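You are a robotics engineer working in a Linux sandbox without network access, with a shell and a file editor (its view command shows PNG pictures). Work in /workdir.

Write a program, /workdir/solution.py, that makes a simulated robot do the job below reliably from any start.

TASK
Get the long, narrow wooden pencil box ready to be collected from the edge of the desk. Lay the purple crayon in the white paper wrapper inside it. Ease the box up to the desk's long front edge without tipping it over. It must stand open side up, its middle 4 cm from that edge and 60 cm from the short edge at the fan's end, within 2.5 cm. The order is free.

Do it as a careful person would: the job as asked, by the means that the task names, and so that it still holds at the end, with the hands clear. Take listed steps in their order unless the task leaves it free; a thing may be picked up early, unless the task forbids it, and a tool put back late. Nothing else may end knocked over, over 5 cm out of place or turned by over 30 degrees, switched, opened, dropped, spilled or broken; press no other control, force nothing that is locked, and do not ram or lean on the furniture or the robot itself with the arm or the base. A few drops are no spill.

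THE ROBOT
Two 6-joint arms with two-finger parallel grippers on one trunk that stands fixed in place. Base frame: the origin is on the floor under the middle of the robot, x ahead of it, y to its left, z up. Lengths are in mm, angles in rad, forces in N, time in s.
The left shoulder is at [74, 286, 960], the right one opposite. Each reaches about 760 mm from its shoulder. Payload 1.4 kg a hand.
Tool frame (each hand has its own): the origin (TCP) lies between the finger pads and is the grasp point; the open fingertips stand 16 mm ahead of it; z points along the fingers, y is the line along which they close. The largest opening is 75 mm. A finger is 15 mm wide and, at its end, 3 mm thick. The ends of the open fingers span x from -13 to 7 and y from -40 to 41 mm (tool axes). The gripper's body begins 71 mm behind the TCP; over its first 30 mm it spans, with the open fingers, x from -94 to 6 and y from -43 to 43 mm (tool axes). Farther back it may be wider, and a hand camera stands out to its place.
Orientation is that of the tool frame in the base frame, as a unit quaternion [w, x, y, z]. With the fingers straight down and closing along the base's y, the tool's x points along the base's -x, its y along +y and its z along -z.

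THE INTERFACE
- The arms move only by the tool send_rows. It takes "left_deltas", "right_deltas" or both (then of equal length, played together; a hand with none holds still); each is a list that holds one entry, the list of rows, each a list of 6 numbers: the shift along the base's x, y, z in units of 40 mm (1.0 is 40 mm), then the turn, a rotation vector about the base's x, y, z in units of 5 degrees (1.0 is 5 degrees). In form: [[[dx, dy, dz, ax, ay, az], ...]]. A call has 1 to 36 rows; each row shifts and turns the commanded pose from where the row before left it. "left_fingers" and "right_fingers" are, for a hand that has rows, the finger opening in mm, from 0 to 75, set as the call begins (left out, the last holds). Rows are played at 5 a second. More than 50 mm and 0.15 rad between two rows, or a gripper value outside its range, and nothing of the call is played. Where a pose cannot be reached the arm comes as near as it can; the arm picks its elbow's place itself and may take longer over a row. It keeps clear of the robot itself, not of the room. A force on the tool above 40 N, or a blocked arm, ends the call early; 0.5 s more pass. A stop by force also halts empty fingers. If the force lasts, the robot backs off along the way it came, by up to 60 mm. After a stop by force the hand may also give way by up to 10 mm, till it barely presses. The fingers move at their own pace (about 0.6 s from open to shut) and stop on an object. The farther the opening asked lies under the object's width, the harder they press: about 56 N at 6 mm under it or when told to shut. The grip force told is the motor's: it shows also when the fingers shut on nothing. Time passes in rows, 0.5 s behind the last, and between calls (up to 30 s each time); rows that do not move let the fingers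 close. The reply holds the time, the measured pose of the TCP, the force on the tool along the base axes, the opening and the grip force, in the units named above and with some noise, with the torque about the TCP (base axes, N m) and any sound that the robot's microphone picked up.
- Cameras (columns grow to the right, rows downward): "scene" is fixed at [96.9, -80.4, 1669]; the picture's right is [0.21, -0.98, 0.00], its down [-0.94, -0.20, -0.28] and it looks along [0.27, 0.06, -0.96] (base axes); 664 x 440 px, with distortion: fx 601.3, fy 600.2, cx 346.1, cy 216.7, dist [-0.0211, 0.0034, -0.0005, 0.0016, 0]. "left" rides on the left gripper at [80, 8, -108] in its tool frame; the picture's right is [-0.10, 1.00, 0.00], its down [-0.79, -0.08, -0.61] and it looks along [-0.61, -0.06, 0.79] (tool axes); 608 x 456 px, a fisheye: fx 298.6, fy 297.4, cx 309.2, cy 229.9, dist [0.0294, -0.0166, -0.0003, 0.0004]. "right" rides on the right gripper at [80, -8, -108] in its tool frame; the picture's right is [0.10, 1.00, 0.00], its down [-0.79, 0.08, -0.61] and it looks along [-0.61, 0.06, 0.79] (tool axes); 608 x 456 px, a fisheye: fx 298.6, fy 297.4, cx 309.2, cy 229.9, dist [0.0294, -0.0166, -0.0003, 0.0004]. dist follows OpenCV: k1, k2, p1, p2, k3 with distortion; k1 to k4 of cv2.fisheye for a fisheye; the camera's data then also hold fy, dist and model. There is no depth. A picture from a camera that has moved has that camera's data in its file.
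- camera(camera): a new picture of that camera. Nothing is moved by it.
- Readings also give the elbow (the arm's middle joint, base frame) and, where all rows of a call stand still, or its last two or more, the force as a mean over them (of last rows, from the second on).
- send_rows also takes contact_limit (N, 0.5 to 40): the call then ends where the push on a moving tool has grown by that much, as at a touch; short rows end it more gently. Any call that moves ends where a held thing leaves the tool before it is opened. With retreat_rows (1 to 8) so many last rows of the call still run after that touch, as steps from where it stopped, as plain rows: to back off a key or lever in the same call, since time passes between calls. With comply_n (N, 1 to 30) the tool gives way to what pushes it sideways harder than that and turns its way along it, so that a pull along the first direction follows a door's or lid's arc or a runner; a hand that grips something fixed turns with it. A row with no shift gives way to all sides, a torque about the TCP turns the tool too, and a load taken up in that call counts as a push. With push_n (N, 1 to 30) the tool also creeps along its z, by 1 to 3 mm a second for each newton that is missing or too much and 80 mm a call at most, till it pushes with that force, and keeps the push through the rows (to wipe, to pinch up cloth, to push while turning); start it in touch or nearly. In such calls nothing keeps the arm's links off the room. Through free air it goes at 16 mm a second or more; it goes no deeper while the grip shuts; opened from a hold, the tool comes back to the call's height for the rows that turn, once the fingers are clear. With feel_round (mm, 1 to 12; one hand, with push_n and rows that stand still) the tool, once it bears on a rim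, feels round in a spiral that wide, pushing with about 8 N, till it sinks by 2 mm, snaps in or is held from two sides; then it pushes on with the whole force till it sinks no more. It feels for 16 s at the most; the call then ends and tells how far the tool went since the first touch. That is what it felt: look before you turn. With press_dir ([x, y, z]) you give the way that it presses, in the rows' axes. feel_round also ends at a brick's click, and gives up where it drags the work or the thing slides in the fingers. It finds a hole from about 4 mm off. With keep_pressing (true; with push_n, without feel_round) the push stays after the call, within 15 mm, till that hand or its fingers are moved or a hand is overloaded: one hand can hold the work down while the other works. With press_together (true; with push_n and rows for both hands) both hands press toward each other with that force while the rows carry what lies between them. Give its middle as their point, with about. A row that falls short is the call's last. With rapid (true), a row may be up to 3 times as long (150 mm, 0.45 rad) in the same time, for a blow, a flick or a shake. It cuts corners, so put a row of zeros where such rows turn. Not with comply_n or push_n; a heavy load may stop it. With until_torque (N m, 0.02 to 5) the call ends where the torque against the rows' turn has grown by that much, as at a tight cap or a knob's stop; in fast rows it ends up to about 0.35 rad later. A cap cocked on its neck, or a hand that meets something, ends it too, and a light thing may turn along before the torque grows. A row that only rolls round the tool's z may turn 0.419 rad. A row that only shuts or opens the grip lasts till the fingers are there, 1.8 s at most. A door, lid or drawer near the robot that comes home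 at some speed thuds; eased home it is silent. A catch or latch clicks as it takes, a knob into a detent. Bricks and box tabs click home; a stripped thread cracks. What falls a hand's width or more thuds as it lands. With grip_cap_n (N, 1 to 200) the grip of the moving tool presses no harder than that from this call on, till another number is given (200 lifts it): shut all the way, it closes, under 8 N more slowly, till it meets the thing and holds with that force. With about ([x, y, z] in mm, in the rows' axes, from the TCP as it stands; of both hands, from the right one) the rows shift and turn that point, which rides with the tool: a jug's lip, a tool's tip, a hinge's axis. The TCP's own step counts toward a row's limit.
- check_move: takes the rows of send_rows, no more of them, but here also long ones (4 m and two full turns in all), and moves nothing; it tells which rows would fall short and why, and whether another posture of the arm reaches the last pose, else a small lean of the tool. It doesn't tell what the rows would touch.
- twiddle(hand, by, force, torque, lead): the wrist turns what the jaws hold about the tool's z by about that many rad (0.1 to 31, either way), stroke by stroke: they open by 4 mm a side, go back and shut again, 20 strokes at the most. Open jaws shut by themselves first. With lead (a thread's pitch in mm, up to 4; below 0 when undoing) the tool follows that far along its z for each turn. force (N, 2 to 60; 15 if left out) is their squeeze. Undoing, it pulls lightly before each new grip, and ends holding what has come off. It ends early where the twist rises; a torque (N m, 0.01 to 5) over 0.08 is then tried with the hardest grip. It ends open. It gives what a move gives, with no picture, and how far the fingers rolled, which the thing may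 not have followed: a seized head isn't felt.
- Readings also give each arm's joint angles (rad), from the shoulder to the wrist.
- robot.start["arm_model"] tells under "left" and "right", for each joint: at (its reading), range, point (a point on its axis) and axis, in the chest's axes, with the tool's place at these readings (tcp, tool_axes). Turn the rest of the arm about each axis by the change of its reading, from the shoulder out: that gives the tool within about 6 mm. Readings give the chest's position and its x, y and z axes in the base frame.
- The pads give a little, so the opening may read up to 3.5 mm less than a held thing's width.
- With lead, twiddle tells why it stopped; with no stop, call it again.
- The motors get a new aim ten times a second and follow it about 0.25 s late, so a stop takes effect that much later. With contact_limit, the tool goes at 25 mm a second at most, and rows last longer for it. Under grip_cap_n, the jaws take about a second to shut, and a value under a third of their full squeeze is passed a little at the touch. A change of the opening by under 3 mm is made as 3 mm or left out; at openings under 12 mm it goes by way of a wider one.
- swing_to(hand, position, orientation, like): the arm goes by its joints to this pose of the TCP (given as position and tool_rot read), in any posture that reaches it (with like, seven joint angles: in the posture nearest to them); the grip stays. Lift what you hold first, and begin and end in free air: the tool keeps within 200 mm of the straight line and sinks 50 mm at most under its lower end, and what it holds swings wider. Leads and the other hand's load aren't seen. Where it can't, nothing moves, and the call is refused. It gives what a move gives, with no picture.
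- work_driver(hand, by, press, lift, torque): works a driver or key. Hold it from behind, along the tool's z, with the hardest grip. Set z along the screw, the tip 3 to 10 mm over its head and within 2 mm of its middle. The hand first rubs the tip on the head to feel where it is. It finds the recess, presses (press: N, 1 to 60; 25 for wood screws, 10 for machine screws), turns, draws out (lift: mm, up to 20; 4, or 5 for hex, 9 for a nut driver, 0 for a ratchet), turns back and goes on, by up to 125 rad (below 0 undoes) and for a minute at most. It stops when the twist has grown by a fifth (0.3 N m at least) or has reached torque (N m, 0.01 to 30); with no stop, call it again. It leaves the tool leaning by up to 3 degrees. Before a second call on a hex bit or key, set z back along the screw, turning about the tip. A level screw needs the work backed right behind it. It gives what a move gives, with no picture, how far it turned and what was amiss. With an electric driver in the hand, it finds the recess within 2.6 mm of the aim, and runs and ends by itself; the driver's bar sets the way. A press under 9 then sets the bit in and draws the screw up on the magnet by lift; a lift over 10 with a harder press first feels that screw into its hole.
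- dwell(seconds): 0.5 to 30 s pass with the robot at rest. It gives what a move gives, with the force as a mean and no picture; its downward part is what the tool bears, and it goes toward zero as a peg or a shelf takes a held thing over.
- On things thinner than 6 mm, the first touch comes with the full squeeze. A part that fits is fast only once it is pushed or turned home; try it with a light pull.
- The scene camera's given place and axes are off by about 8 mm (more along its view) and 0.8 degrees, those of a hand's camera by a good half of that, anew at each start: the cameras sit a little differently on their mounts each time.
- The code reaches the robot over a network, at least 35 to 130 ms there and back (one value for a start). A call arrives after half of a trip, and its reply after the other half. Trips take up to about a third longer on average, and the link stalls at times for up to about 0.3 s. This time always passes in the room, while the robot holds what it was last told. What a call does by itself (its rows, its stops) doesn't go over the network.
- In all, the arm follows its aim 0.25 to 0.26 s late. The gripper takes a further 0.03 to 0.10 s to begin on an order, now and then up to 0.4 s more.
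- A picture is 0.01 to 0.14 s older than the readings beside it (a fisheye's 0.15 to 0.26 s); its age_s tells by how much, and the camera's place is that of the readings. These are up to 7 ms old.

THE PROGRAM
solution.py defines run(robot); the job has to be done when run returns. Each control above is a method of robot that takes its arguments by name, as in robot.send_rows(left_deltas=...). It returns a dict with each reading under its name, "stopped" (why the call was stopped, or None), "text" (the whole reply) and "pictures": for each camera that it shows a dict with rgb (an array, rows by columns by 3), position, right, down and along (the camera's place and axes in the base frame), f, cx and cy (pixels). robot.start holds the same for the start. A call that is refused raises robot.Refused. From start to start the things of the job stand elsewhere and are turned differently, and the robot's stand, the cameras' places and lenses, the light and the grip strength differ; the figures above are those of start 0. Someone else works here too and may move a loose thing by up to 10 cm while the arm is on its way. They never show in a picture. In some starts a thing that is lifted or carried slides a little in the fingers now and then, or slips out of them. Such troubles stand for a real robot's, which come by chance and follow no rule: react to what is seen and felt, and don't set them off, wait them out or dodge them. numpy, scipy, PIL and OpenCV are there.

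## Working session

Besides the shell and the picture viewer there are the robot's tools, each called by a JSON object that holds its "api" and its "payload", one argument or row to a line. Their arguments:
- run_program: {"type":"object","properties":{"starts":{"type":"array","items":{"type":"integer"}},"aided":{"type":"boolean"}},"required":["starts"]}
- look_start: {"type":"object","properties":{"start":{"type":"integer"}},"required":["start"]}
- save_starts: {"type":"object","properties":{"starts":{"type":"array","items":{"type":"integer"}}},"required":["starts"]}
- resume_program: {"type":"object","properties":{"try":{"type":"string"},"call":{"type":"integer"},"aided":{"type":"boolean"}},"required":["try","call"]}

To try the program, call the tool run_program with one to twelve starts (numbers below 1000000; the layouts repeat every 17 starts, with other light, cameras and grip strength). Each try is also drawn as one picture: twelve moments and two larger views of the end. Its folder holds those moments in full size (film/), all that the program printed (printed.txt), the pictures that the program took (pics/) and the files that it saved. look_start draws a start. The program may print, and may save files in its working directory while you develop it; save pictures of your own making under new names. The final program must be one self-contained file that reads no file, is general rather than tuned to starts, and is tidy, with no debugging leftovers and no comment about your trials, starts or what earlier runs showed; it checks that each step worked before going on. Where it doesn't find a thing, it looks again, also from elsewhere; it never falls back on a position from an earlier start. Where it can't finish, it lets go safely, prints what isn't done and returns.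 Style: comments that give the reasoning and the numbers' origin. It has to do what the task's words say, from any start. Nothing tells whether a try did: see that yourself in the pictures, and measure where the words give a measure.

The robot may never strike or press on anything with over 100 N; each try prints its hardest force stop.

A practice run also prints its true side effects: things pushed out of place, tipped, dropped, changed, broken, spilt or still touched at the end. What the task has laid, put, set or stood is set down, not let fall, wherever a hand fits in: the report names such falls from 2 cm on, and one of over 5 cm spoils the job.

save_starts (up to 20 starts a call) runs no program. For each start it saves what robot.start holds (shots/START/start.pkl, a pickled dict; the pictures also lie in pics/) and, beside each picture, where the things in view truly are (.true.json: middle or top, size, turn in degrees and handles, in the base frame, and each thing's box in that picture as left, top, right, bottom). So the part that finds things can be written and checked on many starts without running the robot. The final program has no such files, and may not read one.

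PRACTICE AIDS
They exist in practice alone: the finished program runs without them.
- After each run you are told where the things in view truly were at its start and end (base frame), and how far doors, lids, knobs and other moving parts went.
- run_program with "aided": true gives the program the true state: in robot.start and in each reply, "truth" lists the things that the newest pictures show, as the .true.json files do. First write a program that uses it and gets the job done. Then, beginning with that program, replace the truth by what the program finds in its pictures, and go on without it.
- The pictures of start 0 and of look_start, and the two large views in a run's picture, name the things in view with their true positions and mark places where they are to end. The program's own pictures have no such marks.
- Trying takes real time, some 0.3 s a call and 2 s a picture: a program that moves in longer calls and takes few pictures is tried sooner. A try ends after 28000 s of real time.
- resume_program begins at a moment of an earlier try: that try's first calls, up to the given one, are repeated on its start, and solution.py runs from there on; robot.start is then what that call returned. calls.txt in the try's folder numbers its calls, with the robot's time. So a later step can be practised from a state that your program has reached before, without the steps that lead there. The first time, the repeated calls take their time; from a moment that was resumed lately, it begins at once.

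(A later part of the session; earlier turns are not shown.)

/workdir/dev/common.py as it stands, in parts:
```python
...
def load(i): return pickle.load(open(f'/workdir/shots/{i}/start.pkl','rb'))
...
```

View /workdir/dev/m1.png

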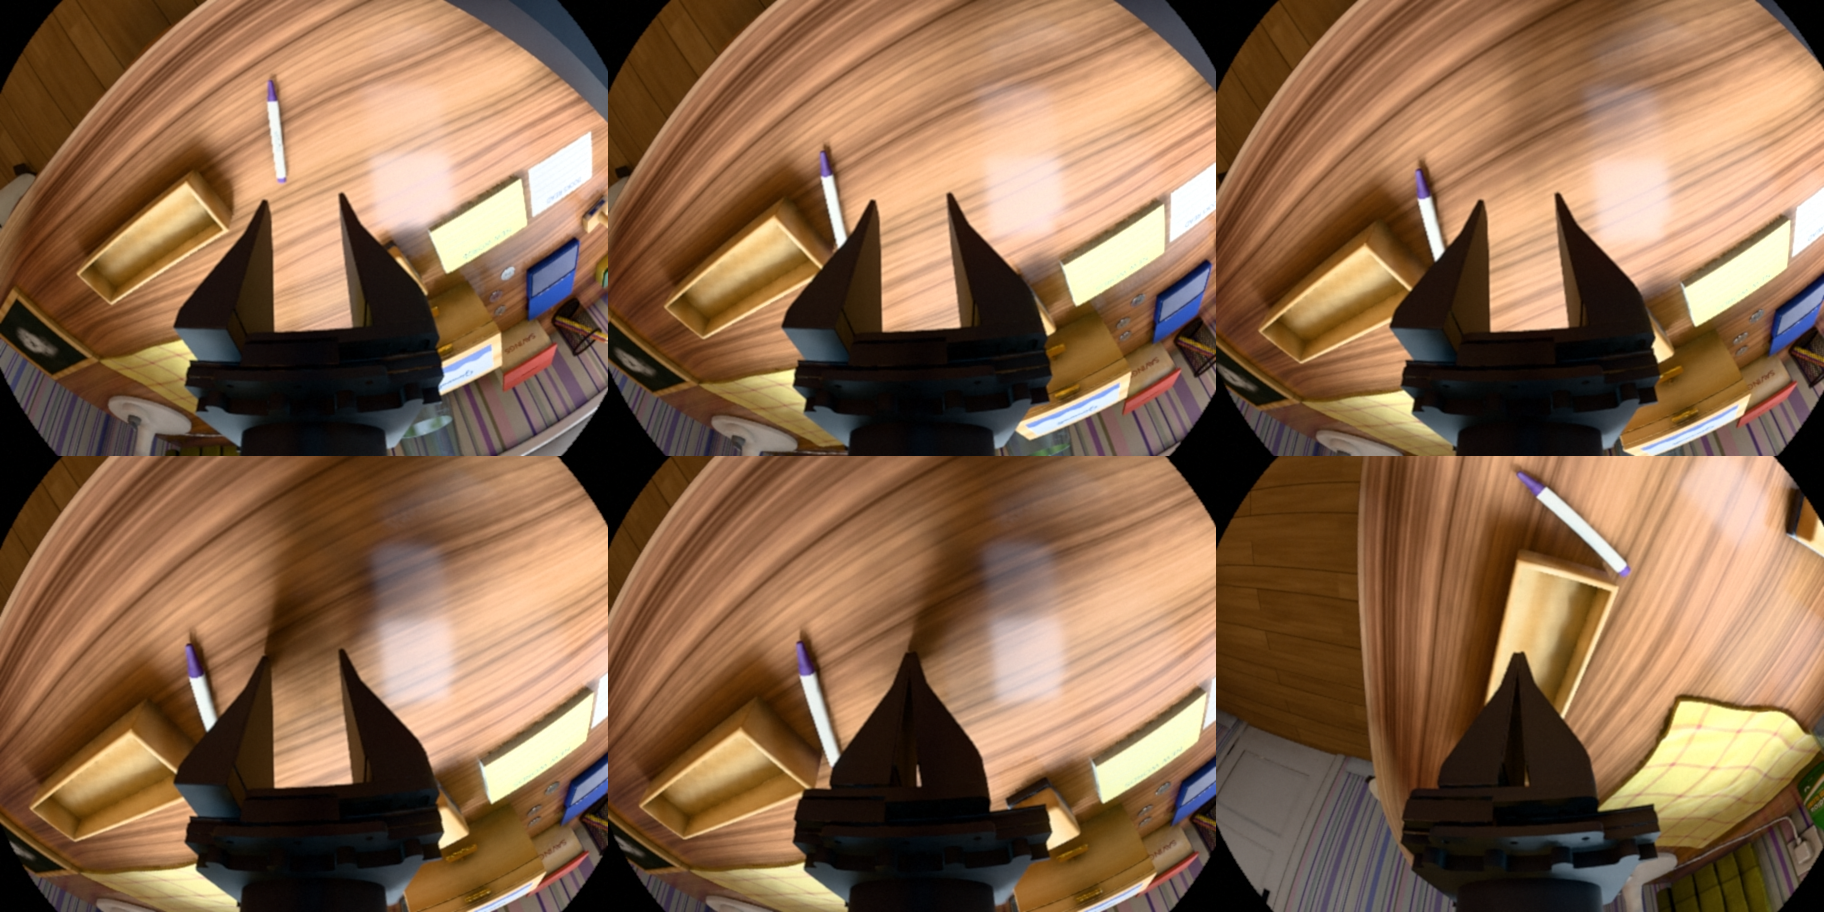

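```bash
cd /workdir/dev; cat > kin.py <<'E'
import numpy as np
from scipy.spatial.transform import Rotation
def rot(v): return Rotation.from_rotvec(v).as_matrix()
def attitude(heading,pitch=0.0,roll=0.0):
    angles=np.stack(np.broadcast_arrays(heading,roll,-np.asarray(pitch)),-1)
    return Rotation.from_euler('ZXY',angles).as_matrix()@np.diag([-1.,1,-1])
class Chain:
    def __init__(self,model,chest):
        use=[i for i,(lo,hi) in enumerate(model['range']) if hi>lo]
        self.use=use
        self.at=np.array(model['at'])[use]; self.range=np.array(model['range'])[use]
        self.point=np.array(model['point'])[use]+chest; self.axis=np.array(model['axis'])[use]
        self.axis/=np.linalg.norm(self.axis,axis=1)[:,None]
        self.tcp=np.array(model['tcp'])+chest
        self.tool=Rotation.from_matrix(np.array(model['tool_axes']).T).as_matrix()
    def forward(self,q):
        R=np.tile(np.eye(3),(len(q),1,1));t=np.zeros((len(q),3));ax=[];pt=[]
        for j in range(6):
            ax.append(R@self.axis[j]);pt.append(R@self.point[j]+t)
            R=R@rot((q[:,j]-self.at[j])[:,None]*self.axis[j])
            t=pt[-1]-R@self.point[j]
        return R@self.tcp+t,R@self.tool,np.stack(ax,1),np.stack(pt,1)
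    def solve(self,P,Rs):
        q=np.tile(self.at,(len(P),1))
        for _ in range(30):
            p,R,ax,pt=self.forward(q)
            e=np.hstack([(P-p)/300,Rotation.from_matrix(Rs@R.transpose(0,2,1)).as_rotvec()])
            J=np.concatenate([np.cross(ax,p[:,None]-pt)/300,ax],2)
            dq=np.linalg.solve(J@J.transpose(0,2,1)+1e-3*np.eye(6),J@e[...,None])[...,0]
            q=q+dq*np.minimum(1,0.4/(np.abs(dq).max(1,keepdims=True)+1e-9))
            q[:,:5]=np.clip(q[:,:5],*self.range[:5].T)
        q[:,5]=(q[:,5]+np.pi)%(2*np.pi)-np.pi
        room=np.minimum(q-self.range[:,0],self.range[:,1]-q)
        return q,np.where(np.linalg.norm(e,axis=1)<0.005,1,0)[:,None]*(room+1)-1
if __name__=='__main__':
    from common import *
    import time
    s=load(0);c=Chain(s['arm_model']['left'],np.array(s['chest position']))
    q=np.array([[0.695, 0.648,  1.801, 0.7, 1.569, 1.028],[-0.525, 0.091,  1.574, 1.47, 1.578, -0.522]])
    print(c.forward(q)[0])
    t=time.time()
    r=np.arange(300,640,20)
    for z in (778,850,900):
      for pitch in (0,10,20,30):
        for hd in (0,45,90):
            P=np.stack([60+r,300+0*r,z+0*r],1).astype(float);Rs=attitude(np.radians(hd)+0*r,np.radians(pitch))
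            q,m=c.solve(P,Rs)
            print(z,pitch,hd,np.round(m.min(1),2)[6:])
    print(time.time()-t)
E
python3 kin.py
```

```text
[[ 310.01429552   41.81057365  780.30123609]
 [ 270.70460332  448.67498774 1019.30850526]]
778 0 0 [ 0.61  0.53  0.43  0.28 -1.   -1.   -1.   -1.   -1.   -1.   -1.  ]
778 0 45 [ 0.65  0.58  0.49  0.38  0.15 -1.   -1.   -1.   -1.   -1.   -1.  ]
778 0 90 [ 0.59  0.59  0.58  0.54  0.44  0.3  -1.   -1.   -1.   -1.   -1.  ]
778 10 0 [ 0.91  0.85  0.78  0.7   0.61  0.47 -1.   -1.   -1.   -1.   -1.  ]
778 10 45 [ 0.86  0.8   0.73  0.66  0.56  0.42 -1.   -1.   -1.   -1.   -1.  ]
778 10 90 [ 0.52  0.52  0.52  0.52  0.44  0.31 -1.   -1.   -1.   -1.   -1.  ]
778 20 0 [ 1.2   1.15  1.1   1.04  0.97  0.9   0.8   0.66 -1.   -1.   -1.  ]
778 20 45 [ 1.06  1.01  0.96  0.89  0.82  0.73  0.62  0.35 -1.   -1.   -1.  ]
778 20 90 [ 0.45  0.45  0.45  0.45  0.42  0.28 -1.   -1.   -1.   -1.   -1.  ]
778 30 0 [ 1.02  1.12  1.22  1.33  1.27  1.2   1.13  1.05  0.95  0.7  -1.  ]
778 30 45 [ 1.14  1.15  1.15  1.12  1.06  0.99  0.91  0.82  0.61 -1.   -1.  ]
778 30 90 [ 0.37  0.37  0.38  0.38  0.37  0.21 -1.   -1.   -1.   -1.   -1.  ]
850 0 0 [ 0.39  0.31  0.19 -1.   -1.   -1.   -1.   -1.   -1.   -1.   -1.  ]
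850 0 45 [ 0.43  0.36  0.27  0.12 -1.   -1.   -1.   -1.   -1.   -1.   -1.  ]
850 0 90 [ 0.52  0.46  0.4   0.32  0.2  -1.   -1.   -1.   -1.   -1.   -1.  ]
850 10 0 [ 0.68  0.63  0.56  0.48  0.37 -1.   -1.   -1.   -1.   -1.   -1.  ]
850 10 45 [ 0.63  0.58  0.51  0.43  0.32 -1.   -1.   -1.   -1.   -1.   -1.  ]
850 10 90 [ 0.51  0.46  0.39  0.31  0.2  -1.   -1.   -1.   -1.   -1.   -1.  ]
850 20 0 [ 0.96  0.92  0.87  0.82  0.76  0.68  0.57  0.25 -1.   -1.   -1.  ]
850 20 45 [ 0.83  0.78  0.73  0.67  0.6   0.51  0.36 -1.   -1.   -1.   -1.  ]
850 20 90 [ 0.45  0.44  0.37  0.29  0.18 -1.   -1.   -1.   -1.   -1.   -1.  ]
850 30 0 [ 1.11  1.21  1.18  1.14  1.09  1.03  0.97  0.89  0.79  0.45 -1.  ]
850 30 45 [ 1.02  0.98  0.94  0.9   0.84  0.78  0.7   0.59  0.21 -1.   -1.  ]
850 30 90 [ 0.37  0.37  0.33  0.24  0.12 -1.   -1.   -1.   -1.   -1.   -1.  ]
900 0 0 [ 0.21  0.11 -1.   -1.   -1.   -1.   -1.   -1.   -1.   -1.   -1.  ]
900 0 45 [ 0.26  0.17  0.05 -1.   -1.   -1.   -1.   -1.   -1.   -1.   -1.  ]
900 0 90 [ 0.35  0.29  0.22  0.12 -1.   -1.   -1.   -1.   -1.   -1.   -1.  ]
900 10 0 [ 0.51  0.45  0.38  0.28  0.06 -1.   -1.   -1.   -1.   -1.   -1.  ]
900 10 45 [ 0.46  0.4   0.33  0.23  0.02 -1.   -1.   -1.   -1.   -1.   -1.  ]
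900 10 90 [ 0.34  0.28  0.21  0.12 -1.   -1.   -1.   -1.   -1.   -1.   -1.  ]
900 20 0 [ 0.78  0.75  0.7   0.65  0.58  0.48  0.32 -1.   -1.   -1.   -1.  ]
900 20 45 [ 0.65  0.61  0.56  0.49  0.41  0.29 -1.   -1.   -1.   -1.   -1.  ]
900 20 90 [ 0.32  0.26  0.19  0.09 -1.   -1.   -1.   -1.   -1.   -1.   -1.  ]
900 30 0 [ 1.06  1.03  1.    0.96  0.92  0.86  0.8   0.71  0.58 -1.   -1.  ]
900 30 45 [ 0.84  0.81  0.77  0.72  0.67  0.6   0.5   0.33 -1.   -1.   -1.  ]
900 30 90 [ 0.27  0.22  0.15  0.04 -1.   -1.   -1.   -1.   -1.   -1.   -1.  ]
0.28252530097961426
```

```bash
cd /workdir/dev; cat > collect.py <<'E'
import sys; sys.path.insert(0,'/workdir/dev')
import numpy as np,pickle,itertools
from kin import *
def qR(q): return Rotation.from_quat([q[1],q[2],q[3],q[0]]).as_matrix()
def wrap(a): return (a+np.pi)%(2*np.pi)-np.pi
class Arm:
    def __init__(s,robot,side,st):
        s.robot=robot;s.side=side;s.st=st
        s.chain=Chain(robot.start['arm_model'][side],np.array(robot.start['chest position']))
        s.base=s.chain.point[0]
    def pose(s):
        r=s.st['r'];return np.array(r[s.side+'_position']),qR(r[s.side+'_tool_rot'])
    def ang(s,p,R):
        h,r,pi=Rotation.from_matrix(R@np.diag([-1.,1,-1])).as_euler('ZXY')
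        az=np.arctan2(*(p-s.base)[1::-1])
        return np.array([az+wrap(h-az),-pi,r])
    def move(s,p,R,step=30,fingers=None,**kw):
        p0,R0=s.pose();a0=s.ang(p0,R0);a1=s.ang(p,R)
        n=int(max(1,np.ceil(np.linalg.norm(p-p0)/step),np.ceil(np.linalg.norm(a1-a0)/0.11)))
        t=np.linspace(0,1,n+1)[:,None]
        P=p0+t*(p-p0);Rs=attitude(*(a0+t*(a1-a0)).T)
        rows=np.hstack([np.diff(P,axis=0)/40,np.degrees(Rotation.from_matrix(Rs[1:]@Rs[:-1].transpose(0,2,1)).as_rotvec())/5]).tolist()+[[0]*6]*2
        if fingers is not None: kw[s.side+'_fingers']=fingers
        for k in range(0,len(rows),36):
            r=s.robot.send_rows(**{s.side+'_deltas':[rows[k:k+36]]},**kw);s.st['r']=r
        p1,R1=s.pose()
        print(s.side,'t',r['time'],np.round(p),'err',np.round(p1-p,1),np.round(np.degrees(Rotation.from_matrix(R1@R.T).as_rotvec()),1),'F',r[s.side+'_force'],r['stopped'],r['text'].split('chest axes')[1][60:])
def run(robot):
    st={'r':robot.start};LOG=[]
    A={h:Arm(robot,h,st) for h in ('left','right')}
    T={}
    def upd(r): T.update({t['name']+('T' if 'top' in t else ''):t for t in r['truth']})
    upd(robot.start)
    def pic(c,tag):
        r=robot.camera(camera=c);upd(r)
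        LOG.append(dict(tag=tag,cam=c,pic=r['pictures'][c],truth=dict(T),read={k:v for k,v in st['r'].items() if k not in('pictures','truth')}))
    park={'left':np.array([250,480,1000.]),'right':np.array([250,-480,1000.])}
    for h in A: A[h].move(park[h],attitude(0.))
    pic('scene','clear');pic('left','park');pic('right','park')
    d=T['walnut deskT'];a=np.radians(d['yaw']);c=np.array(d['top'],float);U=np.array([np.cos(a),np.sin(a),0]);V=np.array([-np.sin(a),np.cos(a),0])
    R=A['right']
    for (u,v,h,pitch,dh) in [(-650,-640,330,20,0),(-560,-500,330,10,0),(-700,-560,330,25,-10)]:
        cam=c+u*U+v*V+[0,0,h];Rt=attitude(a+np.radians(dh),np.radians(pitch))
        for k in range(30):
            p=cam-Rt@[80,-8,-108]
            q,m=R.chain.solve(p[None],Rt[None])
            if m.min()>0.1: break
            cam=cam+(R.base+[0,0,100]-cam)*0.03
        print('survey',k,np.round([(cam-c)@U,(cam-c)@V,cam[2]-760]))
        R.move(p,Rt);pic('right','survey')
    R.move(park['right'],attitude(0.))
    def choose(pos,yaw,hands):
        C=[(h,f,pi,ro) for h in hands for f in (0,np.pi) for pi in np.radians([0,10,20,30]) for ro in np.radians([0,-10,10,-20,20])]
        best=None
        for h in hands:
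            Ch=np.array([x[1:] for x in C if x[0]==h]);Rs=attitude(yaw+Ch[:,0],Ch[:,1],Ch[:,2])
            m=np.min([A[h].chain.solve(np.tile([pos[0],pos[1],z],(len(Ch),1)).astype(float),Rs)[1].min(1) for z in (778,880)],0)
            cost=np.where(m>0.15,Ch[:,1]+2*np.abs(Ch[:,2])-np.minimum(m,0.4),99);k=cost.argmin()
            if best is None or cost[k]<best[0]: best=(cost[k],h,Rs[k],np.degrees(Ch[k]))
        print('choose',best[0],best[1],best[3]);return A[best[1]],best[2]
    cr=T['crayon'];arm,Rt=choose(cr['centre'],np.radians(cr['yaw']),['left'])
    arm.move(np.array([*cr['centre'][:2],880.]),Rt,fingers=75);pic('left','crayon880')
    cr=T['crayon'];arm,Rt=choose(cr['centre'],np.radians(cr['yaw']),['left'])
    arm.move(np.array([*cr['centre'][:2],850.]),Rt,fingers=30);pic('left','crayon850')
    arm.move(np.array([*cr['centre'][:2],820.]),Rt,fingers=30);pic('left','crayon820')
    b=T['pencil box'];arm.move(np.array([*cr['centre'][:2],850.]),Rt,fingers=8)
    arm,Rt=choose(b['centre'],np.radians(b['yaw']),['left'])
    arm.move(np.array([*b['centre'][:2],830.]),Rt,fingers=0);pic('left','box830')
    p,_=arm.pose();arm.move(np.array([300,300,940.]),attitude(0.),fingers=75);arm.move(park['left'],attitude(0.))
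    pic('scene','clear2')
    b=T['pencil box'];arm,Rt=choose(b['centre'],np.radians(b['yaw']),['right'])
    arm.move(np.array([*b['centre'][:2],880.]),Rt,fingers=75);pic('right','box880')
    b=T['pencil box']
    arm.move(np.array([*b['centre'][:2],825.]),Rt,fingers=75);pic('right','box825')
    pickle.dump(LOG,open('log.pkl','wb'))
E
cat > ../solution.py <<'E'
exec(open('/workdir/dev/collect.py').read())
E
```

```text
(no output)
```

{"api": "run_program", "payload": {
  "starts": [0,1,2,3,4,5,6,7,8,9,10,11],
  "aided": true
}}

```text
start 0: the program ran to its end; ended at 42 s after 28 calls; force stops 0; side effects: none; picture: runs/005_start0/film.png
truly, at the start (base frame, mm): crayon middle [310.0, 42.0, 764.0], turned -161.0 degrees; pencil box top [449.0, -74.0, 764.0], turned 135.0 degrees; pencil box middle [449.0, -74.0, 775.0], turned 135.0 degrees; walnut desk top [389.0, 346.0, 760.0], turned 45.0 degrees; felt board eraser middle [435.0, 209.0, 776.0], turned 53.0 degrees; notepad middle [354.0, 297.0, 764.0], turned -43.0 degrees; winding key middle [480.0, 267.0, 796.0], turned to -0.0 degrees (shut 0.0, open 1440.0); music box lid middle [530.0, 318.0, 850.0], turned to -0.0 degrees (shut 0.0, open 100.0); reading record card middle [251.0, 399.0, 760.0], turned -45.0 degrees; music box middle [530.0, 318.0, 797.0], turned 45.0 degrees; coin middle [417.0, 403.0, 761.0], turned 45.0 degrees; coin middle [463.0, 414.0, 761.0], turned 75.0 degrees
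truly, at the end (base frame, mm): crayon middle [255.0, 83.0, 764.0], turned -161.0 degrees; pencil box top [449.0, -74.0, 764.0], turned 135.0 degrees; pencil box middle [449.0, -74.0, 775.0], turned 135.0 degrees; walnut desk top [389.0, 346.0, 760.0], turned 45.0 degrees; rubber stamp middle [276.0, 530.0, 799.0], turned -33.0 degrees; reading record card middle [251.0, 399.0, 760.0], turned -45.0 degrees; coloured pencil middle [153.0, 527.0, 763.0], turned -135.0 degrees; dial middle [248.0, 658.0, 808.0], turned to 0.0 degrees (shut 0.0, open 355.0); ink pad middle [392.0, 505.0, 767.0], turned 45.0 degrees; felt board eraser middle [435.0, 209.0, 776.0], turned 53.0 degrees; coloured pencil middle [139.0, 577.0, 763.0], turned -127.0 degrees; reading timer middle [248.0, 658.0, 777.0], turned -45.0 degrees; coin middle [417.0, 403.0, 761.0], turned 45.0 degrees; notepad middle [354.0, 297.0, 764.0], turned -43.0 degrees; coloured pencil middle [100.0, 595.0, 763.0], turned -138.0 degrees; ink pad lid middle [445.0, 558.0, 772.0], turned to 180.0 degrees (shut 0.0, open 180.0)
truly, parts that move: winding key turns from 0 (shut) to 1440 (open) degrees: -0 at the start, -0 to -0 on the way, -0 at the end; music box lid turns from 0 (shut) to 100 (open) degrees: -0 at the start, -0 to -0 on the way, -0 at the end; dial turns from 0 (shut) to 355 (open) degrees: 0 at the start, 0 to 0 on the way, 0 at the end; ink pad lid turns from 0 (shut) to 180 (open) degrees: 180 at the start, 180 to 180 on the way, 180 at the end; top desk drawer slides from 0 (shut) to 360 (open) mm: 0 at the start, 0 to 0 on the way, 0 at the end
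left t 4.0 [ 250.  480. 1000.] err [-0.3 -1.5 -0.2] [0.6 0.  0.2] F [-1.7, -2.0, -2.2] None 
right t 7.0 [ 250. -480. 1000.] err [-1.7 -0.5 -0.4] [-0.2  0.3 -0.2] F [-1.5, 2.6, -2.0] None 
survey 4 [-655. -592.  322.]
right t 10.0 [ 419. -451. 1008.] err [ 0.3 -0.8  2.1] [ 0.  -0.2  0.1] F [-5.6, 2.4, -3.6] None 
survey 0 [-560. -500.  330.]
right t 12.2 [ 410. -329.  998.] err [ 2.5  1.3 -4.1] [0.6 0.3 0.7] F [3.0, -0.4, 1.9] None 
survey 0 [-700. -560.  330.]
right t 14.3 [ 382. -471. 1026.] err [-0.7 -3.8  5.6] [-0.8 -0.3 -0.9] F [-2.9, 2.0, -1.6] None 
right t 16.9 [ 250. -480. 1000.] err [ 3.2  2.3 -3.9] [ 1.  -0.7  0.3] F [3.0, -0.8, 1.0] None 
choose -0.4 left [180.   0.   0.]
left t 21.1 [310.  42. 880.] err [-0.4  1.4  0.7] [-0.9 -0.4 -0.2] F [-3.7, 3.5, 1.2] None 
choose -0.4 left [180.   0.   0.]
left t 22.7 [310.  42. 850.] err [ 0.4 -1.4  3.2] [-0.5  0.   0.2] F [0.1, 1.0, 1.6] None 
left t 24.2 [310.  42. 820.] err [ 2.1 -1.3  1. ] [ 0.  -0.2  0.1] F [-0.6, 0.9, 1.6] None 
left t 25.5 [310.  42. 850.] err [ -4.9   4.8 -11.5] [1.4 1.4 0.1] F [-0.5, 0.1, -1.8] None 
choose -0.05093414960113413 left [180.  20.   0.]
left t 28.8 [449. -74. 830.] err [ 7.6 -1.  12.1] [-1.2 -0.7  0. ] F [-6.5, 6.2, -0.8] None 
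left t 32.7 [300. 300. 940.] err [-1.1 -0.6 -8.3] [-0.3  0.6 -0.5] F [3.8, -0.9, 0.3] None 
left t 35.1 [ 250.  480. 1000.] err [-4.1 -1.3  3.3] [ 0.2  0.3 -0.1] F [-1.9, -1.3, -1.2] None 
choose -0.3262798247478964 right [0. 0. 0.]
right t 40.7 [449. -74. 880.] err [-5.2 -0.3  2.5] [ 0.2 -0.8 -1.1] F [-4.0, -3.8, -0.9] None 
right t 42.2 [449. -74. 825.] err [2.8 4.1 3.2] [-0.2 -0.2  0.4] F [-3.5, -2.1, 1.9] None

start 1: the program ran to its end; ended at 39 s after 28 calls; force stops 0; side effects: none; picture: runs/005_start1/film.png
truly, at the start (base frame, mm): crayon middle [354.0, 2.0, 764.0], turned 155.0 degrees; pencil box top [367.0, 97.0, 764.0], turned 135.0 degrees; pencil box middle [367.0, 97.0, 775.0], turned 135.0 degrees; walnut desk top [354.0, 382.0, 760.0], turned 45.0 degrees; felt board eraser middle [400.0, 244.0, 776.0], turned 53.0 degrees; notepad middle [318.0, 332.0, 764.0], turned -43.0 degrees; winding key middle [444.0, 303.0, 796.0], turned to -0.0 degrees (shut 0.0, open 1440.0); music box lid middle [495.0, 353.0, 850.0], turned to -0.0 degrees (shut 0.0, open 100.0); music box middle [495.0, 354.0, 797.0], turned 45.0 degrees; reading record card middle [216.0, 435.0, 760.0], turned -45.0 degrees; coin middle [382.0, 438.0, 761.0], turned 45.0 degrees; coin middle [428.0, 449.0, 761.0], turned 75.0 degrees; coin middle [460.0, 488.0, 761.0], turned 105.0 degrees; tumbler middle [658.0, 276.0, 806.0], turned -45.0 degrees; ink pad middle [356.0, 540.0, 767.0], turned 45.0 degrees; rubber stamp middle [240.0, 566.0, 799.0], turned -33.0 degrees
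truly, at the end (base frame, mm): crayon middle [354.0, 2.0, 764.0], turned 155.0 degrees; pencil box top [367.0, 97.0, 764.0], turned 135.0 degrees; pencil box middle [367.0, 97.0, 775.0], turned 135.0 degrees; walnut desk top [354.0, 382.0, 760.0], turned 45.0 degrees; felt board eraser middle [400.0, 244.0, 776.0], turned 53.0 degrees; winding key middle [444.0, 303.0, 796.0], turned to -0.0 degrees (shut 0.0, open 1440.0); rubber stamp middle [240.0, 566.0, 799.0], turned -33.0 degrees; reading record card middle [216.0, 435.0, 760.0], turned -45.0 degrees; notepad middle [318.0, 332.0, 764.0], turned -43.0 degrees; ink pad middle [356.0, 540.0, 767.0], turned 45.0 degrees; coin middle [382.0, 438.0, 761.0], turned 45.0 degrees; music box lid middle [495.0, 353.0, 850.0], turned to -0.0 degrees (shut 0.0, open 100.0); music box middle [495.0, 354.0, 797.0], turned 45.0 degrees; dial middle [212.0, 693.0, 808.0], turned to 0.0 degrees (shut 0.0, open 355.0); coin middle [428.0, 449.0, 761.0], turned 75.0 degrees; ink pad lid middle [410.0, 594.0, 772.0], turned to 180.0 degrees (shut 0.0, open 180.0)
truly, parts that move: winding key turns from 0 (shut) to 1440 (open) degrees: -0 at the start, -0 to -0 on the way, -0 at the end; music box lid turns from 0 (shut) to 100 (open) degrees: -0 at the start, -0 to -0 on the way, -0 at the end; ink pad lid turns from 0 (shut) to 180 (open) degrees: 180 at the start, 180 to 180 on the way, 180 at the end; dial turns from 0 (shut) to 355 (open) degrees: 0 at the start, 0 to 0 on the way, 0 at the end
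left t 3.2 [ 250.  480. 1000.] err [-2.5 -0.7 -0.1] [0.3 0.  0.1] F [-3.8, -3.5, -3.1] None 
right t 6.8 [ 250. -480. 1000.] err [ 0.   1.3 -2.2] [-0.3 -0.1  0. ] F [-2.0, 2.6, -2.4] None 
survey 1 [-651. -629.  328.]
right t 9.6 [ 412. -438. 1014.] err [-2.4 -4.6  2.9] [-0.2  0.1 -0.4] F [-4.3, 2.1, -2.4] None 
survey 0 [-560. -500.  330.]
right t 11.8 [ 375. -293.  998.] err [ 0.5  4.2 -2.5] [0.6 0.5 0.3] F [1.9, -0.4, 1.0] None 
survey 0 [-700. -560.  330.]
right t 14.1 [ 347. -435. 1026.] err [-0.1  0.3  1.1] [-0.6 -0.1 -0.3] F [-2.1, 3.5, -2.4] None 
right t 16.5 [ 250. -480. 1000.] err [ 4.8 -1.1  3. ] [ 0.  -1.   0.6] F [-0.2, 0.9, 1.2] None 
choose -0.3000269843574319 left [180.   0.   0.]
left t 20.9 [354.   2. 880.] err [ 3.3  0.2 -0.3] [-1.  -0.4 -0.3] F [-3.5, 5.2, -1.6] None 
choose -0.3000269843574319 left [180.   0.   0.]
left t 22.2 [354.   2. 850.] err [ 3.1 -1.8  4.1] [-0.2 -0.1  0. ] F [0.4, 0.0, 1.4] None 
left t 23.6 [354.   2. 820.] err [-1.   0.6  1.5] [-0.2  0.2  0. ] F [1.2, 0.1, 1.5] None 
left t 24.9 [354.   2. 850.] err [ -5.    5.2 -13.8] [ 1.6  1.4 -0.1] F [0.0, 0.4, -1.3] None 
choose -0.4 left [180.   0.   0.]
left t 26.6 [367.  97. 830.] err [ 3.2 -5.9  3.9] [-0.3 -0.4  0.4] F [3.6, -2.2, -0.7] None 
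left t 29.5 [300. 300. 940.] err [-0.5  1.   5.2] [ 0.  -1.  -0.6] F [2.6, -0.4, 0.2] None 
left t 31.9 [ 250.  480. 1000.] err [-1.6  1.2 -2. ] [0.2 0.5 0.5] F [-1.7, -1.9, -2.7] None 
choose -0.05093414960113413 right [  0.   0. -10.]
right t 37.3 [367.  97. 880.] err [-3.9 -2.8  1.7] [-0.4 -0.9 -1.2] F [-2.8, -5.4, -0.6] None 
right t 38.8 [367.  97. 825.] err [-1.7  5.3  0.8] [0.2 0.4 0.5] F [-0.9, 1.2, 2.3] None

start 2: the program ran to its end; ended at 38 s after 28 calls; force stops 0; side effects: none; picture: runs/005_start2/film.png
truly, at the start (base frame, mm): crayon middle [551.0, 123.0, 764.0], turned 116.0 degrees; pencil box top [519.0, -52.0, 764.0], turned 90.0 degrees; pencil box middle [519.0, -52.0, 775.0], turned 90.0 degrees; walnut desk top [820.0, 220.0, 760.0], turned 0.0 degrees
truly, at the end (base frame, mm): crayon middle [467.0, 109.0, 764.0], turned 117.0 degrees; pencil box top [519.0, -52.0, 764.0], turned 90.0 degrees; pencil box middle [519.0, -52.0, 775.0], turned 90.0 degrees; walnut desk top [820.0, 220.0, 760.0], turned 0.0 degrees; felt board eraser middle [755.0, 90.0, 776.0], turned 8.0 degrees; winding key middle [828.0, 100.0, 796.0], turned to -0.0 degrees (shut 0.0, open 1440.0); notepad middle [760.0, 210.0, 764.0], turned -88.0 degrees; checked duster middle [862.0, -259.0, 763.0], its own corners [[683.0, -429.0, 763.0], [1010.0, -433.0, 764.0], [1026.0, -107.0, 765.0], [700.0, -104.0, 764.0]], 100% lying open; music box lid middle [899.0, 100.0, 850.0], turned to -0.0 degrees (shut 0.0, open 100.0); music box middle [900.0, 100.0, 797.0], turned 0.0 degrees; tumbler middle [960.0, -70.0, 806.0], turned -90.0 degrees
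truly, parts that move: winding key turns from 0 (shut) to 1440 (open) degrees: -0 at the start, -0 to -0 on the way, -0 at the end; music box lid turns from 0 (shut) to 100 (open) degrees: -0 at the start, -0 to -0 on the way, -0 at the end
left t 1.4 [ 250.  480. 1000.] err [-0.1  0.4  1.5] [ 0.3  0.2 -0.2] F [2.7, -0.1, 1.2] None 
right t 4.8 [ 250. -480. 1000.] err [-2.4 -1.1  1.2] [-0.6  0.  -0.1] F [-1.1, 0.9, -0.7] None 
survey 0 [-650. -640.  330.]
right t 7.0 [ 282. -412. 1016.] err [ 1.  -2.7 -1.1] [0.5 0.5 0.4] F [2.3, -2.3, 3.2] None 
survey 0 [-560. -500.  330.]
right t 9.3 [ 358. -272.  998.] err [-1.2  4.4 -1.1] [ 0.5 -0.9 -0.1] F [-4.4, -1.2, -1.9] None 
survey 0 [-700. -560.  330.]
right t 11.4 [ 238. -353. 1026.] err [ 5.3 -2.   2.1] [-0.8  0.6 -0.1] F [2.5, 1.1, 1.4] None 
right t 13.5 [ 250. -480. 1000.] err [-3.6  2.4  1.6] [ 0.6 -0.5 -0.5] F [-2.8, 3.3, -2.2] None 
choose -0.030963236325906307 left [180.  20.   0.]
left t 17.9 [551. 123. 880.] err [0.3 3.1 3.3] [-0.4 -0.3  0.8] F [-11.0, 3.9, -2.0] None 
choose -0.030963236325906307 left [180.  20.   0.]
left t 19.5 [551. 123. 850.] err [ 0.9 -0.1  2.3] [-0.2  0.  -0. ] F [-0.9, 0.8, 0.2] None 
left t 21.0 [551. 123. 820.] err [ 1.3 -2.1  1.9] [-0.2  0.  -0.3] F [0.8, 0.4, 1.8] None 
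left t 22.3 [551. 123. 850.] err [ -6.5   1.2 -19.7] [ 0.6  1.8 -0.4] F [-0.4, 0.2, -2.0] None 
choose 0.47266462599716463 left [180.  30.  10.]
left t 24.5 [519. -52. 830.] err [ 4.9  2.  18.2] [-0.6 -1.2  0.6] F [-6.4, 5.3, 0.0] None 
left t 28.8 [300. 300. 940.] err [ 1.4 -3.3 -7.3] [-0.2 -0.2 -0.6] F [1.8, -0.9, 0.0] None 
left t 31.2 [ 250.  480. 1000.] err [-0.7 -0.4 -0.6] [ 0.3 -0.1  0.3] F [-2.2, -2.3, -2.0] None 
choose 0.1235987755982988 right [  0.  10. -10.]
right t 36.0 [519. -52. 880.] err [ 2.6 -2.2  2. ] [-0.2 -1.1 -0.3] F [2.1, -0.4, 1.5] None 
right t 37.5 [519. -52. 825.] err [0.9 0.9 4.6] [ 0.2 -0.2  0.2] F [-1.9, 0.1, 1.5] None

start 3: the program ran to its end; ended at 39 s after 28 calls; force stops 0; side effects: none; picture: runs/005_start3/film.png
truly, at the start (base frame, mm): crayon middle [281.0, 124.0, 764.0], turned 1.0 degrees; pencil box top [498.0, 21.0, 764.0], turned 135.0 degrees; pencil box middle [498.0, 21.0, 775.0], turned 135.0 degrees; walnut desk top [424.0, 382.0, 760.0], turned 45.0 degrees; felt board eraser middle [470.0, 244.0, 776.0], turned 53.0 degrees; notepad middle [389.0, 332.0, 764.0], turned -43.0 degrees; winding key middle [515.0, 303.0, 796.0], turned to -0.0 degrees (shut 0.0, open 1440.0); reading record card middle [286.0, 435.0, 760.0], turned -45.0 degrees; music box lid middle [565.0, 353.0, 850.0], turned to -0.0 degrees (shut 0.0, open 100.0); music box middle [566.0, 353.0, 797.0], turned 45.0 degrees; coin middle [453.0, 438.0, 761.0], turned 45.0 degrees; coin middle [499.0, 449.0, 761.0], turned 75.0 degrees; rubber stamp middle [311.0, 566.0, 799.0], turned -33.0 degrees
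truly, at the end (base frame, mm): crayon middle [281.0, 124.0, 764.0], turned 1.0 degrees; pencil box top [498.0, 21.0, 764.0], turned 135.0 degrees; pencil box middle [498.0, 21.0, 775.0], turned 135.0 degrees; walnut desk top [424.0, 382.0, 760.0], turned 45.0 degrees; felt board eraser middle [470.0, 244.0, 776.0], turned 53.0 degrees; rubber stamp middle [311.0, 566.0, 799.0], turned -33.0 degrees; reading record card middle [286.0, 435.0, 760.0], turned -45.0 degrees; coloured pencil middle [188.0, 563.0, 763.0], turned -135.0 degrees; winding key middle [515.0, 303.0, 796.0], turned to -0.0 degrees (shut 0.0, open 1440.0); coloured pencil middle [174.0, 612.0, 763.0], turned -127.0 degrees; dial middle [283.0, 693.0, 808.0], turned to 0.0 degrees (shut 0.0, open 355.0); ink pad middle [427.0, 540.0, 767.0], turned 45.0 degrees; coloured pencil middle [135.0, 630.0, 763.0], turned -138.0 degrees; checked duster middle [792.0, 72.0, 763.0], its own corners [[786.0, -174.0, 763.0], [1020.0, 54.0, 764.0], [802.0, 296.0, 765.0], [569.0, 68.0, 764.0]], 100% lying open; notepad middle [389.0, 332.0, 764.0], turned -43.0 degrees; reading timer middle [283.0, 693.0, 777.0], turned -45.0 degrees
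truly, parts that move: winding key turns from 0 (shut) to 1440 (open) degrees: -0 at the start, -0 to -0 on the way, -0 at the end; music box lid turns from 0 (shut) to 100 (open) degrees: -0 at the start, -0 to -0 on the way, -0 at the end; dial turns from 0 (shut) to 355 (open) degrees: 0 at the start, 0 to 0 on the way, 0 at the end; ink pad lid turns from 0 (shut) to 180 (open) degrees: 180 at the start, 180 to 180 on the way, 180 at the end
left t 3.2 [ 250.  480. 1000.] err [-1.7 -0.4  1.7] [0.5 0.2 0.3] F [0.2, -1.3, -0.2] None 
right t 6.5 [ 250. -480. 1000.] err [-0.4 -0.6  0.9] [-0.6  0.1 -0.3] F [-2.2, 2.9, -2.2] None 
survey 4 [-660. -592.  322.]
right t 9.3 [ 450. -419. 1008.] err [-1.3 -0.7  1. ] [-0.1 -0.1 -0. ] F [-1.8, 0.8, -0.2] None 
survey 0 [-560. -500.  330.]
right t 11.3 [ 445. -293.  998.] err [1.2 1.5 0.9] [0.9 0.  0.7] F [-6.9, -0.2, -3.1] None 
survey 0 [-700. -560.  330.]
right t 13.4 [ 417. -435. 1026.] err [-0.2 -1.4 -6.2] [-0.1  1.5 -0.5] F [-1.0, 0.3, -1.3] None 
right t 15.8 [ 250. -480. 1000.] err [3.  0.8 4. ] [-0.3 -1.3  1. ] F [3.8, -2.5, 0.4] None 
choose -0.4 left [0. 0. 0.]
left t 19.4 [281. 124. 880.] err [-2.5  1.7 -0.5] [-0.8  0.3 -0.5] F [-1.4, 0.9, 0.5] None 
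choose -0.4 left [0. 0. 0.]
left t 20.6 [281. 124. 850.] err [ 3.8 -0.8  1.3] [-0.1 -0.8  0.1] F [0.1, 0.2, 1.9] None 
left t 22.0 [281. 124. 820.] err [1.5 0.3 1.7] [ 0.2 -0.1  0.1] F [0.1, 0.2, 1.9] None 
left t 23.3 [281. 124. 850.] err [-3.3  2.4 -7.1] [0.9 1.2 0.1] F [0.2, 0.5, -2.0] None 
choose -0.05093414960113413 left [180.  20.   0.]
left t 26.1 [498.  21. 830.] err [ 1.9 -3.5  6.6] [-1.1 -0.9  0.1] F [-6.6, 3.3, -0.3] None 
left t 29.7 [300. 300. 940.] err [ 2.7  1.3 -3.7] [-0.5  0.6 -0.2] F [3.8, -0.2, 1.0] None 
left t 32.0 [ 250.  480. 1000.] err [-3.7 -2.5  1.1] [0.2 0.2 0.1] F [-2.1, -2.9, -2.4] None 
choose 0.04349877109785821 right [  0.   0. -10.]
right t 37.5 [498.  21. 880.] err [-2.6 -2.3  5.3] [ 0.2 -1.  -1. ] F [-5.5, -5.7, -1.0] None 
right t 39.1 [498.  21. 825.] err [-0.4  2.6  1.1] [-0.1  0.2  0.3] F [-6.3, -5.8, -0.3] None

start 4: the program ran to its end; ended at 38 s after 28 calls; force stops 0; side effects: none; picture: runs/005_start4/film.png
truly, at the start (base frame, mm): crayon middle [279.0, 259.0, 764.0], turned 4.0 degrees; pencil box top [372.0, 93.0, 764.0], turned 135.0 degrees; pencil box middle [372.0, 93.0, 775.0], turned 135.0 degrees; walnut desk top [389.0, 417.0, 760.0], turned 45.0 degrees; felt board eraser middle [435.0, 279.0, 776.0], turned 53.0 degrees; notepad middle [354.0, 368.0, 764.0], turned -43.0 degrees; winding key middle [480.0, 338.0, 796.0], turned to -0.0 degrees (shut 0.0, open 1440.0); music box lid middle [530.0, 388.0, 850.0], turned to -0.0 degrees (shut 0.0, open 100.0); music box middle [530.0, 389.0, 797.0], turned 45.0 degrees; reading record card middle [251.0, 470.0, 760.0], turned -45.0 degrees; coin middle [417.0, 474.0, 761.0], turned 45.0 degrees; coin middle [463.0, 484.0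, 761.0], turned 75.0 degrees; coin middle [495.0, 523.0, 761.0], turned 105.0 degrees; ink pad middle [392.0, 576.0, 767.0], turned 45.0 degrees; rubber stamp middle [276.0, 601.0, 799.0], turned -33.0 degrees; tumbler middle [693.0, 311.0, 806.0], turned -45.0 degrees
truly, at the end (base frame, mm): crayon middle [279.0, 259.0, 764.0], turned 4.0 degrees; pencil box top [372.0, 93.0, 764.0], turned 135.0 degrees; pencil box middle [372.0, 93.0, 775.0], turned 135.0 degrees; walnut desk top [389.0, 417.0, 760.0], turned 45.0 degrees; felt board eraser middle [435.0, 279.0, 776.0], turned 53.0 degrees; reading record card middle [251.0, 470.0, 760.0], turned -45.0 degrees; rubber stamp middle [276.0, 601.0, 799.0], turned -33.0 degrees; winding key middle [480.0, 338.0, 796.0], turned to -0.0 degrees (shut 0.0, open 1440.0); notepad middle [354.0, 368.0, 764.0], turned -43.0 degrees; coloured pencil middle [153.0, 598.0, 763.0], turned -135.0 degrees; ink pad middle [392.0, 576.0, 767.0], turned 45.0 degrees; coin middle [417.0, 474.0, 761.0], turned 45.0 degrees; coloured pencil middle [139.0, 648.0, 763.0], turned -127.0 degrees; dial middle [248.0, 728.0, 808.0], turned to 0.0 degrees (shut 0.0, open 355.0); coin middle [463.0, 484.0, 761.0], turned 75.0 degrees; music box lid middle [530.0, 388.0, 850.0], turned to -0.0 degrees (shut 0.0, open 100.0)
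truly, parts that move: winding key turns from 0 (shut) to 1440 (open) degrees: -0 at the start, -0 to -0 on the way, -0 at the end; music box lid turns from 0 (shut) to 100 (open) degrees: -0 at the start, -0 to -0 on the way, -0 at the end; dial turns from 0 (shut) to 355 (open) degrees: 0 at the start, 0 to 0 on the way, 0 at the end
left t 2.8 [ 250.  480. 1000.] err [-2.6  0.3 -0.5] [0.7 0.  0.3] F [-2.4, -2.0, -2.5] None 
right t 6.5 [ 250. -480. 1000.] err [-3.4  1.6 -0.3] [-0.3  0.5 -0.2] F [-2.2, 2.5, -2.8] None 
survey 1 [-653. -629.  328.]
right t 9.3 [ 446. -404. 1014.] err [ 0.9 -2.7  3.7] [ 0.2 -0.3 -0.2] F [-5.2, 1.7, -3.1] None 
survey 0 [-560. -500.  330.]
right t 11.6 [ 410. -258.  998.] err [ 2.   2.3 -5.3] [0.4 0.6 0.6] F [3.1, 0.2, 0.3] None 
survey 0 [-700. -560.  330.]
right t 13.9 [ 382. -400. 1026.] err [-0.4 -0.1 -0.7] [-0.3  0.3 -0.2] F [0.5, 1.1, -0.3] None 
right t 16.3 [ 250. -480. 1000.] err [ 1.8 -0.1  5.1] [-0.3 -1.3  0.6] F [-0.3, 0.7, 0.3] None 
choose -0.4 left [0. 0. 0.]
left t 19.1 [279. 259. 880.] err [3.6 0.8 3.6] [-0.8 -0.3 -0.4] F [0.0, 0.9, 1.0] None 
choose -0.4 left [0. 0. 0.]
left t 20.6 [279. 259. 850.] err [ 0.2 -1.   0.1] [-0.6 -0.  -0.1] F [-0.6, 1.2, 1.3] None 
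left t 22.0 [279. 259. 820.] err [ 0.4 -0.3 -0.9] [ 0.4 -0.2  0.1] F [-0.1, 0.2, 2.4] None 
left t 23.4 [279. 259. 850.] err [-4.1  0.6 -6. ] [0.4 1.  0.2] F [0.5, 0.1, -1.5] None 
choose -0.4 left [180.   0.   0.]
left t 26.0 [372.  93. 830.] err [2.1 0.6 4.8] [-0.7 -0.7  0.5] F [-3.9, 3.5, 1.0] None 
left t 28.9 [300. 300. 940.] err [ 2.1 -0.5 -1.8] [ 0.   0.3 -0.6] F [4.2, 0.1, -0.4] None 
left t 31.2 [ 250.  480. 1000.] err [-3.4 -0.3 -0.6] [0.3 0.3 0.5] F [-2.2, -2.3, -2.3] None 
choose -0.05093414960113413 right [  0.   0. -10.]
right t 36.7 [372.  93. 880.] err [ 0.3 -2.1  0.2] [-0.2 -0.8 -1.2] F [-3.1, -5.3, -0.9] None 
right t 38.1 [372.  93. 825.] err [0.2 2.4 5.7] [ 0.1 -0.2  0.3] F [-1.1, -1.6, 0.5] None

start 5: the program ran to its end; ended at 38 s after 28 calls; force stops 0; side effects: none; picture: runs/005_start5/film.png
truly, at the start (base frame, mm): crayon middle [192.0, 182.0, 764.0], turned 125.0 degrees; pencil box top [356.0, 47.0, 764.0], turned 135.0 degrees; pencil box middle [356.0, 47.0, 775.0], turned 135.0 degrees; walnut desk top [318.0, 417.0, 760.0], turned 45.0 degrees; felt board eraser middle [364.0, 279.0, 776.0], turned 53.0 degrees; winding key middle [409.0, 338.0, 796.0], turned to -0.0 degrees (shut 0.0, open 1440.0); music box lid middle [459.0, 388.0, 850.0], turned to -0.0 degrees (shut 0.0, open 100.0); notepad middle [283.0, 368.0, 764.0], turned -43.0 degrees; music box middle [460.0, 389.0, 797.0], turned 45.0 degrees; coin middle [346.0, 474.0, 761.0], turned 45.0 degrees; coin middle [392.0, 484.0, 761.0], turned 75.0 degrees; reading record card middle [180.0, 470.0, 760.0], turned -45.0 degrees; tumbler middle [622.0, 311.0, 806.0], turned -45.0 degrees; coin middle [424.0, 523.0, 761.0], turned 105.0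 degrees; ink pad middle [321.0, 576.0, 767.0], turned 45.0 degrees; water jug middle [658.0, 474.0, 865.0], turned 45.0 degrees
truly, at the end (base frame, mm): crayon middle [192.0, 182.0, 764.0], turned 125.0 degrees; pencil box top [356.0, 47.0, 764.0], turned 135.0 degrees; pencil box middle [356.0, 47.0, 775.0], turned 135.0 degrees; walnut desk top [318.0, 417.0, 760.0], turned 45.0 degrees; felt board eraser middle [364.0, 279.0, 776.0], turned 53.0 degrees; reading record card middle [180.0, 470.0, 760.0], turned -45.0 degrees; coin middle [346.0, 474.0, 761.0], turned 45.0 degrees; notepad middle [283.0, 368.0, 764.0], turned -43.0 degrees; ink pad middle [321.0, 576.0, 767.0], turned 45.0 degrees; music box lid middle [459.0, 388.0, 850.0], turned to -0.0 degrees (shut 0.0, open 100.0); coin middle [392.0, 484.0, 761.0], turned 75.0 degrees; winding key middle [409.0, 338.0, 796.0], turned to -0.0 degrees (shut 0.0, open 1440.0); coin middle [424.0, 523.0, 761.0], turned 105.0 degrees; music box middle [460.0, 389.0, 797.0], turned 45.0 degrees; checked duster middle [686.0, 108.0, 763.0], its own corners [[680.0, -139.0, 763.0], [914.0, 90.0, 764.0], [696.0, 331.0, 765.0], [463.0, 104.0, 764.0]], 100% lying open; tumbler middle [622.0, 311.0, 806.0], turned -45.0 degrees
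truly, parts that move: winding key turns from 0 (shut) to 1440 (open) degrees: -0 at the start, -0 to -0 on the way, -0 at the end; music box lid turns from 0 (shut) to 100 (open) degrees: -0 at the start, -0 to -0 on the way, -0 at the end; ink pad lid turns from 0 (shut) to 180 (open) degrees: 180 at the start, 180 to 180 on the way, 180 at the end
left t 2.8 [ 250.  480. 1000.] err [-1.4  0.3 -0.1] [0.3 0.  0.3] F [-2.1, -2.2, -1.8] None 
right t 6.5 [ 250. -480. 1000.] err [-0.5  0.7 -0.4] [-0.7  0.  -0.2] F [-2.2, 2.6, -2.3] None 
survey 0 [-650. -640.  330.]
right t 9.3 [ 385. -410. 1016.] err [-0.9 -3.2 -0.6] [-0.   0.5  0. ] F [-4.9, 0.4, -2.6] None 
survey 0 [-560. -500.  330.]
right t 11.5 [ 339. -258.  998.] err [ 1.4  2.7 -0.5] [1.1 0.4 0.8] F [3.3, 0.3, 1.5] None 
survey 0 [-700. -560.  330.]
right t 13.7 [ 311. -400. 1026.] err [-1.4 -1.5 -1.6] [-0.9 -0.2 -0.9] F [-0.6, 1.7, -2.3] None 
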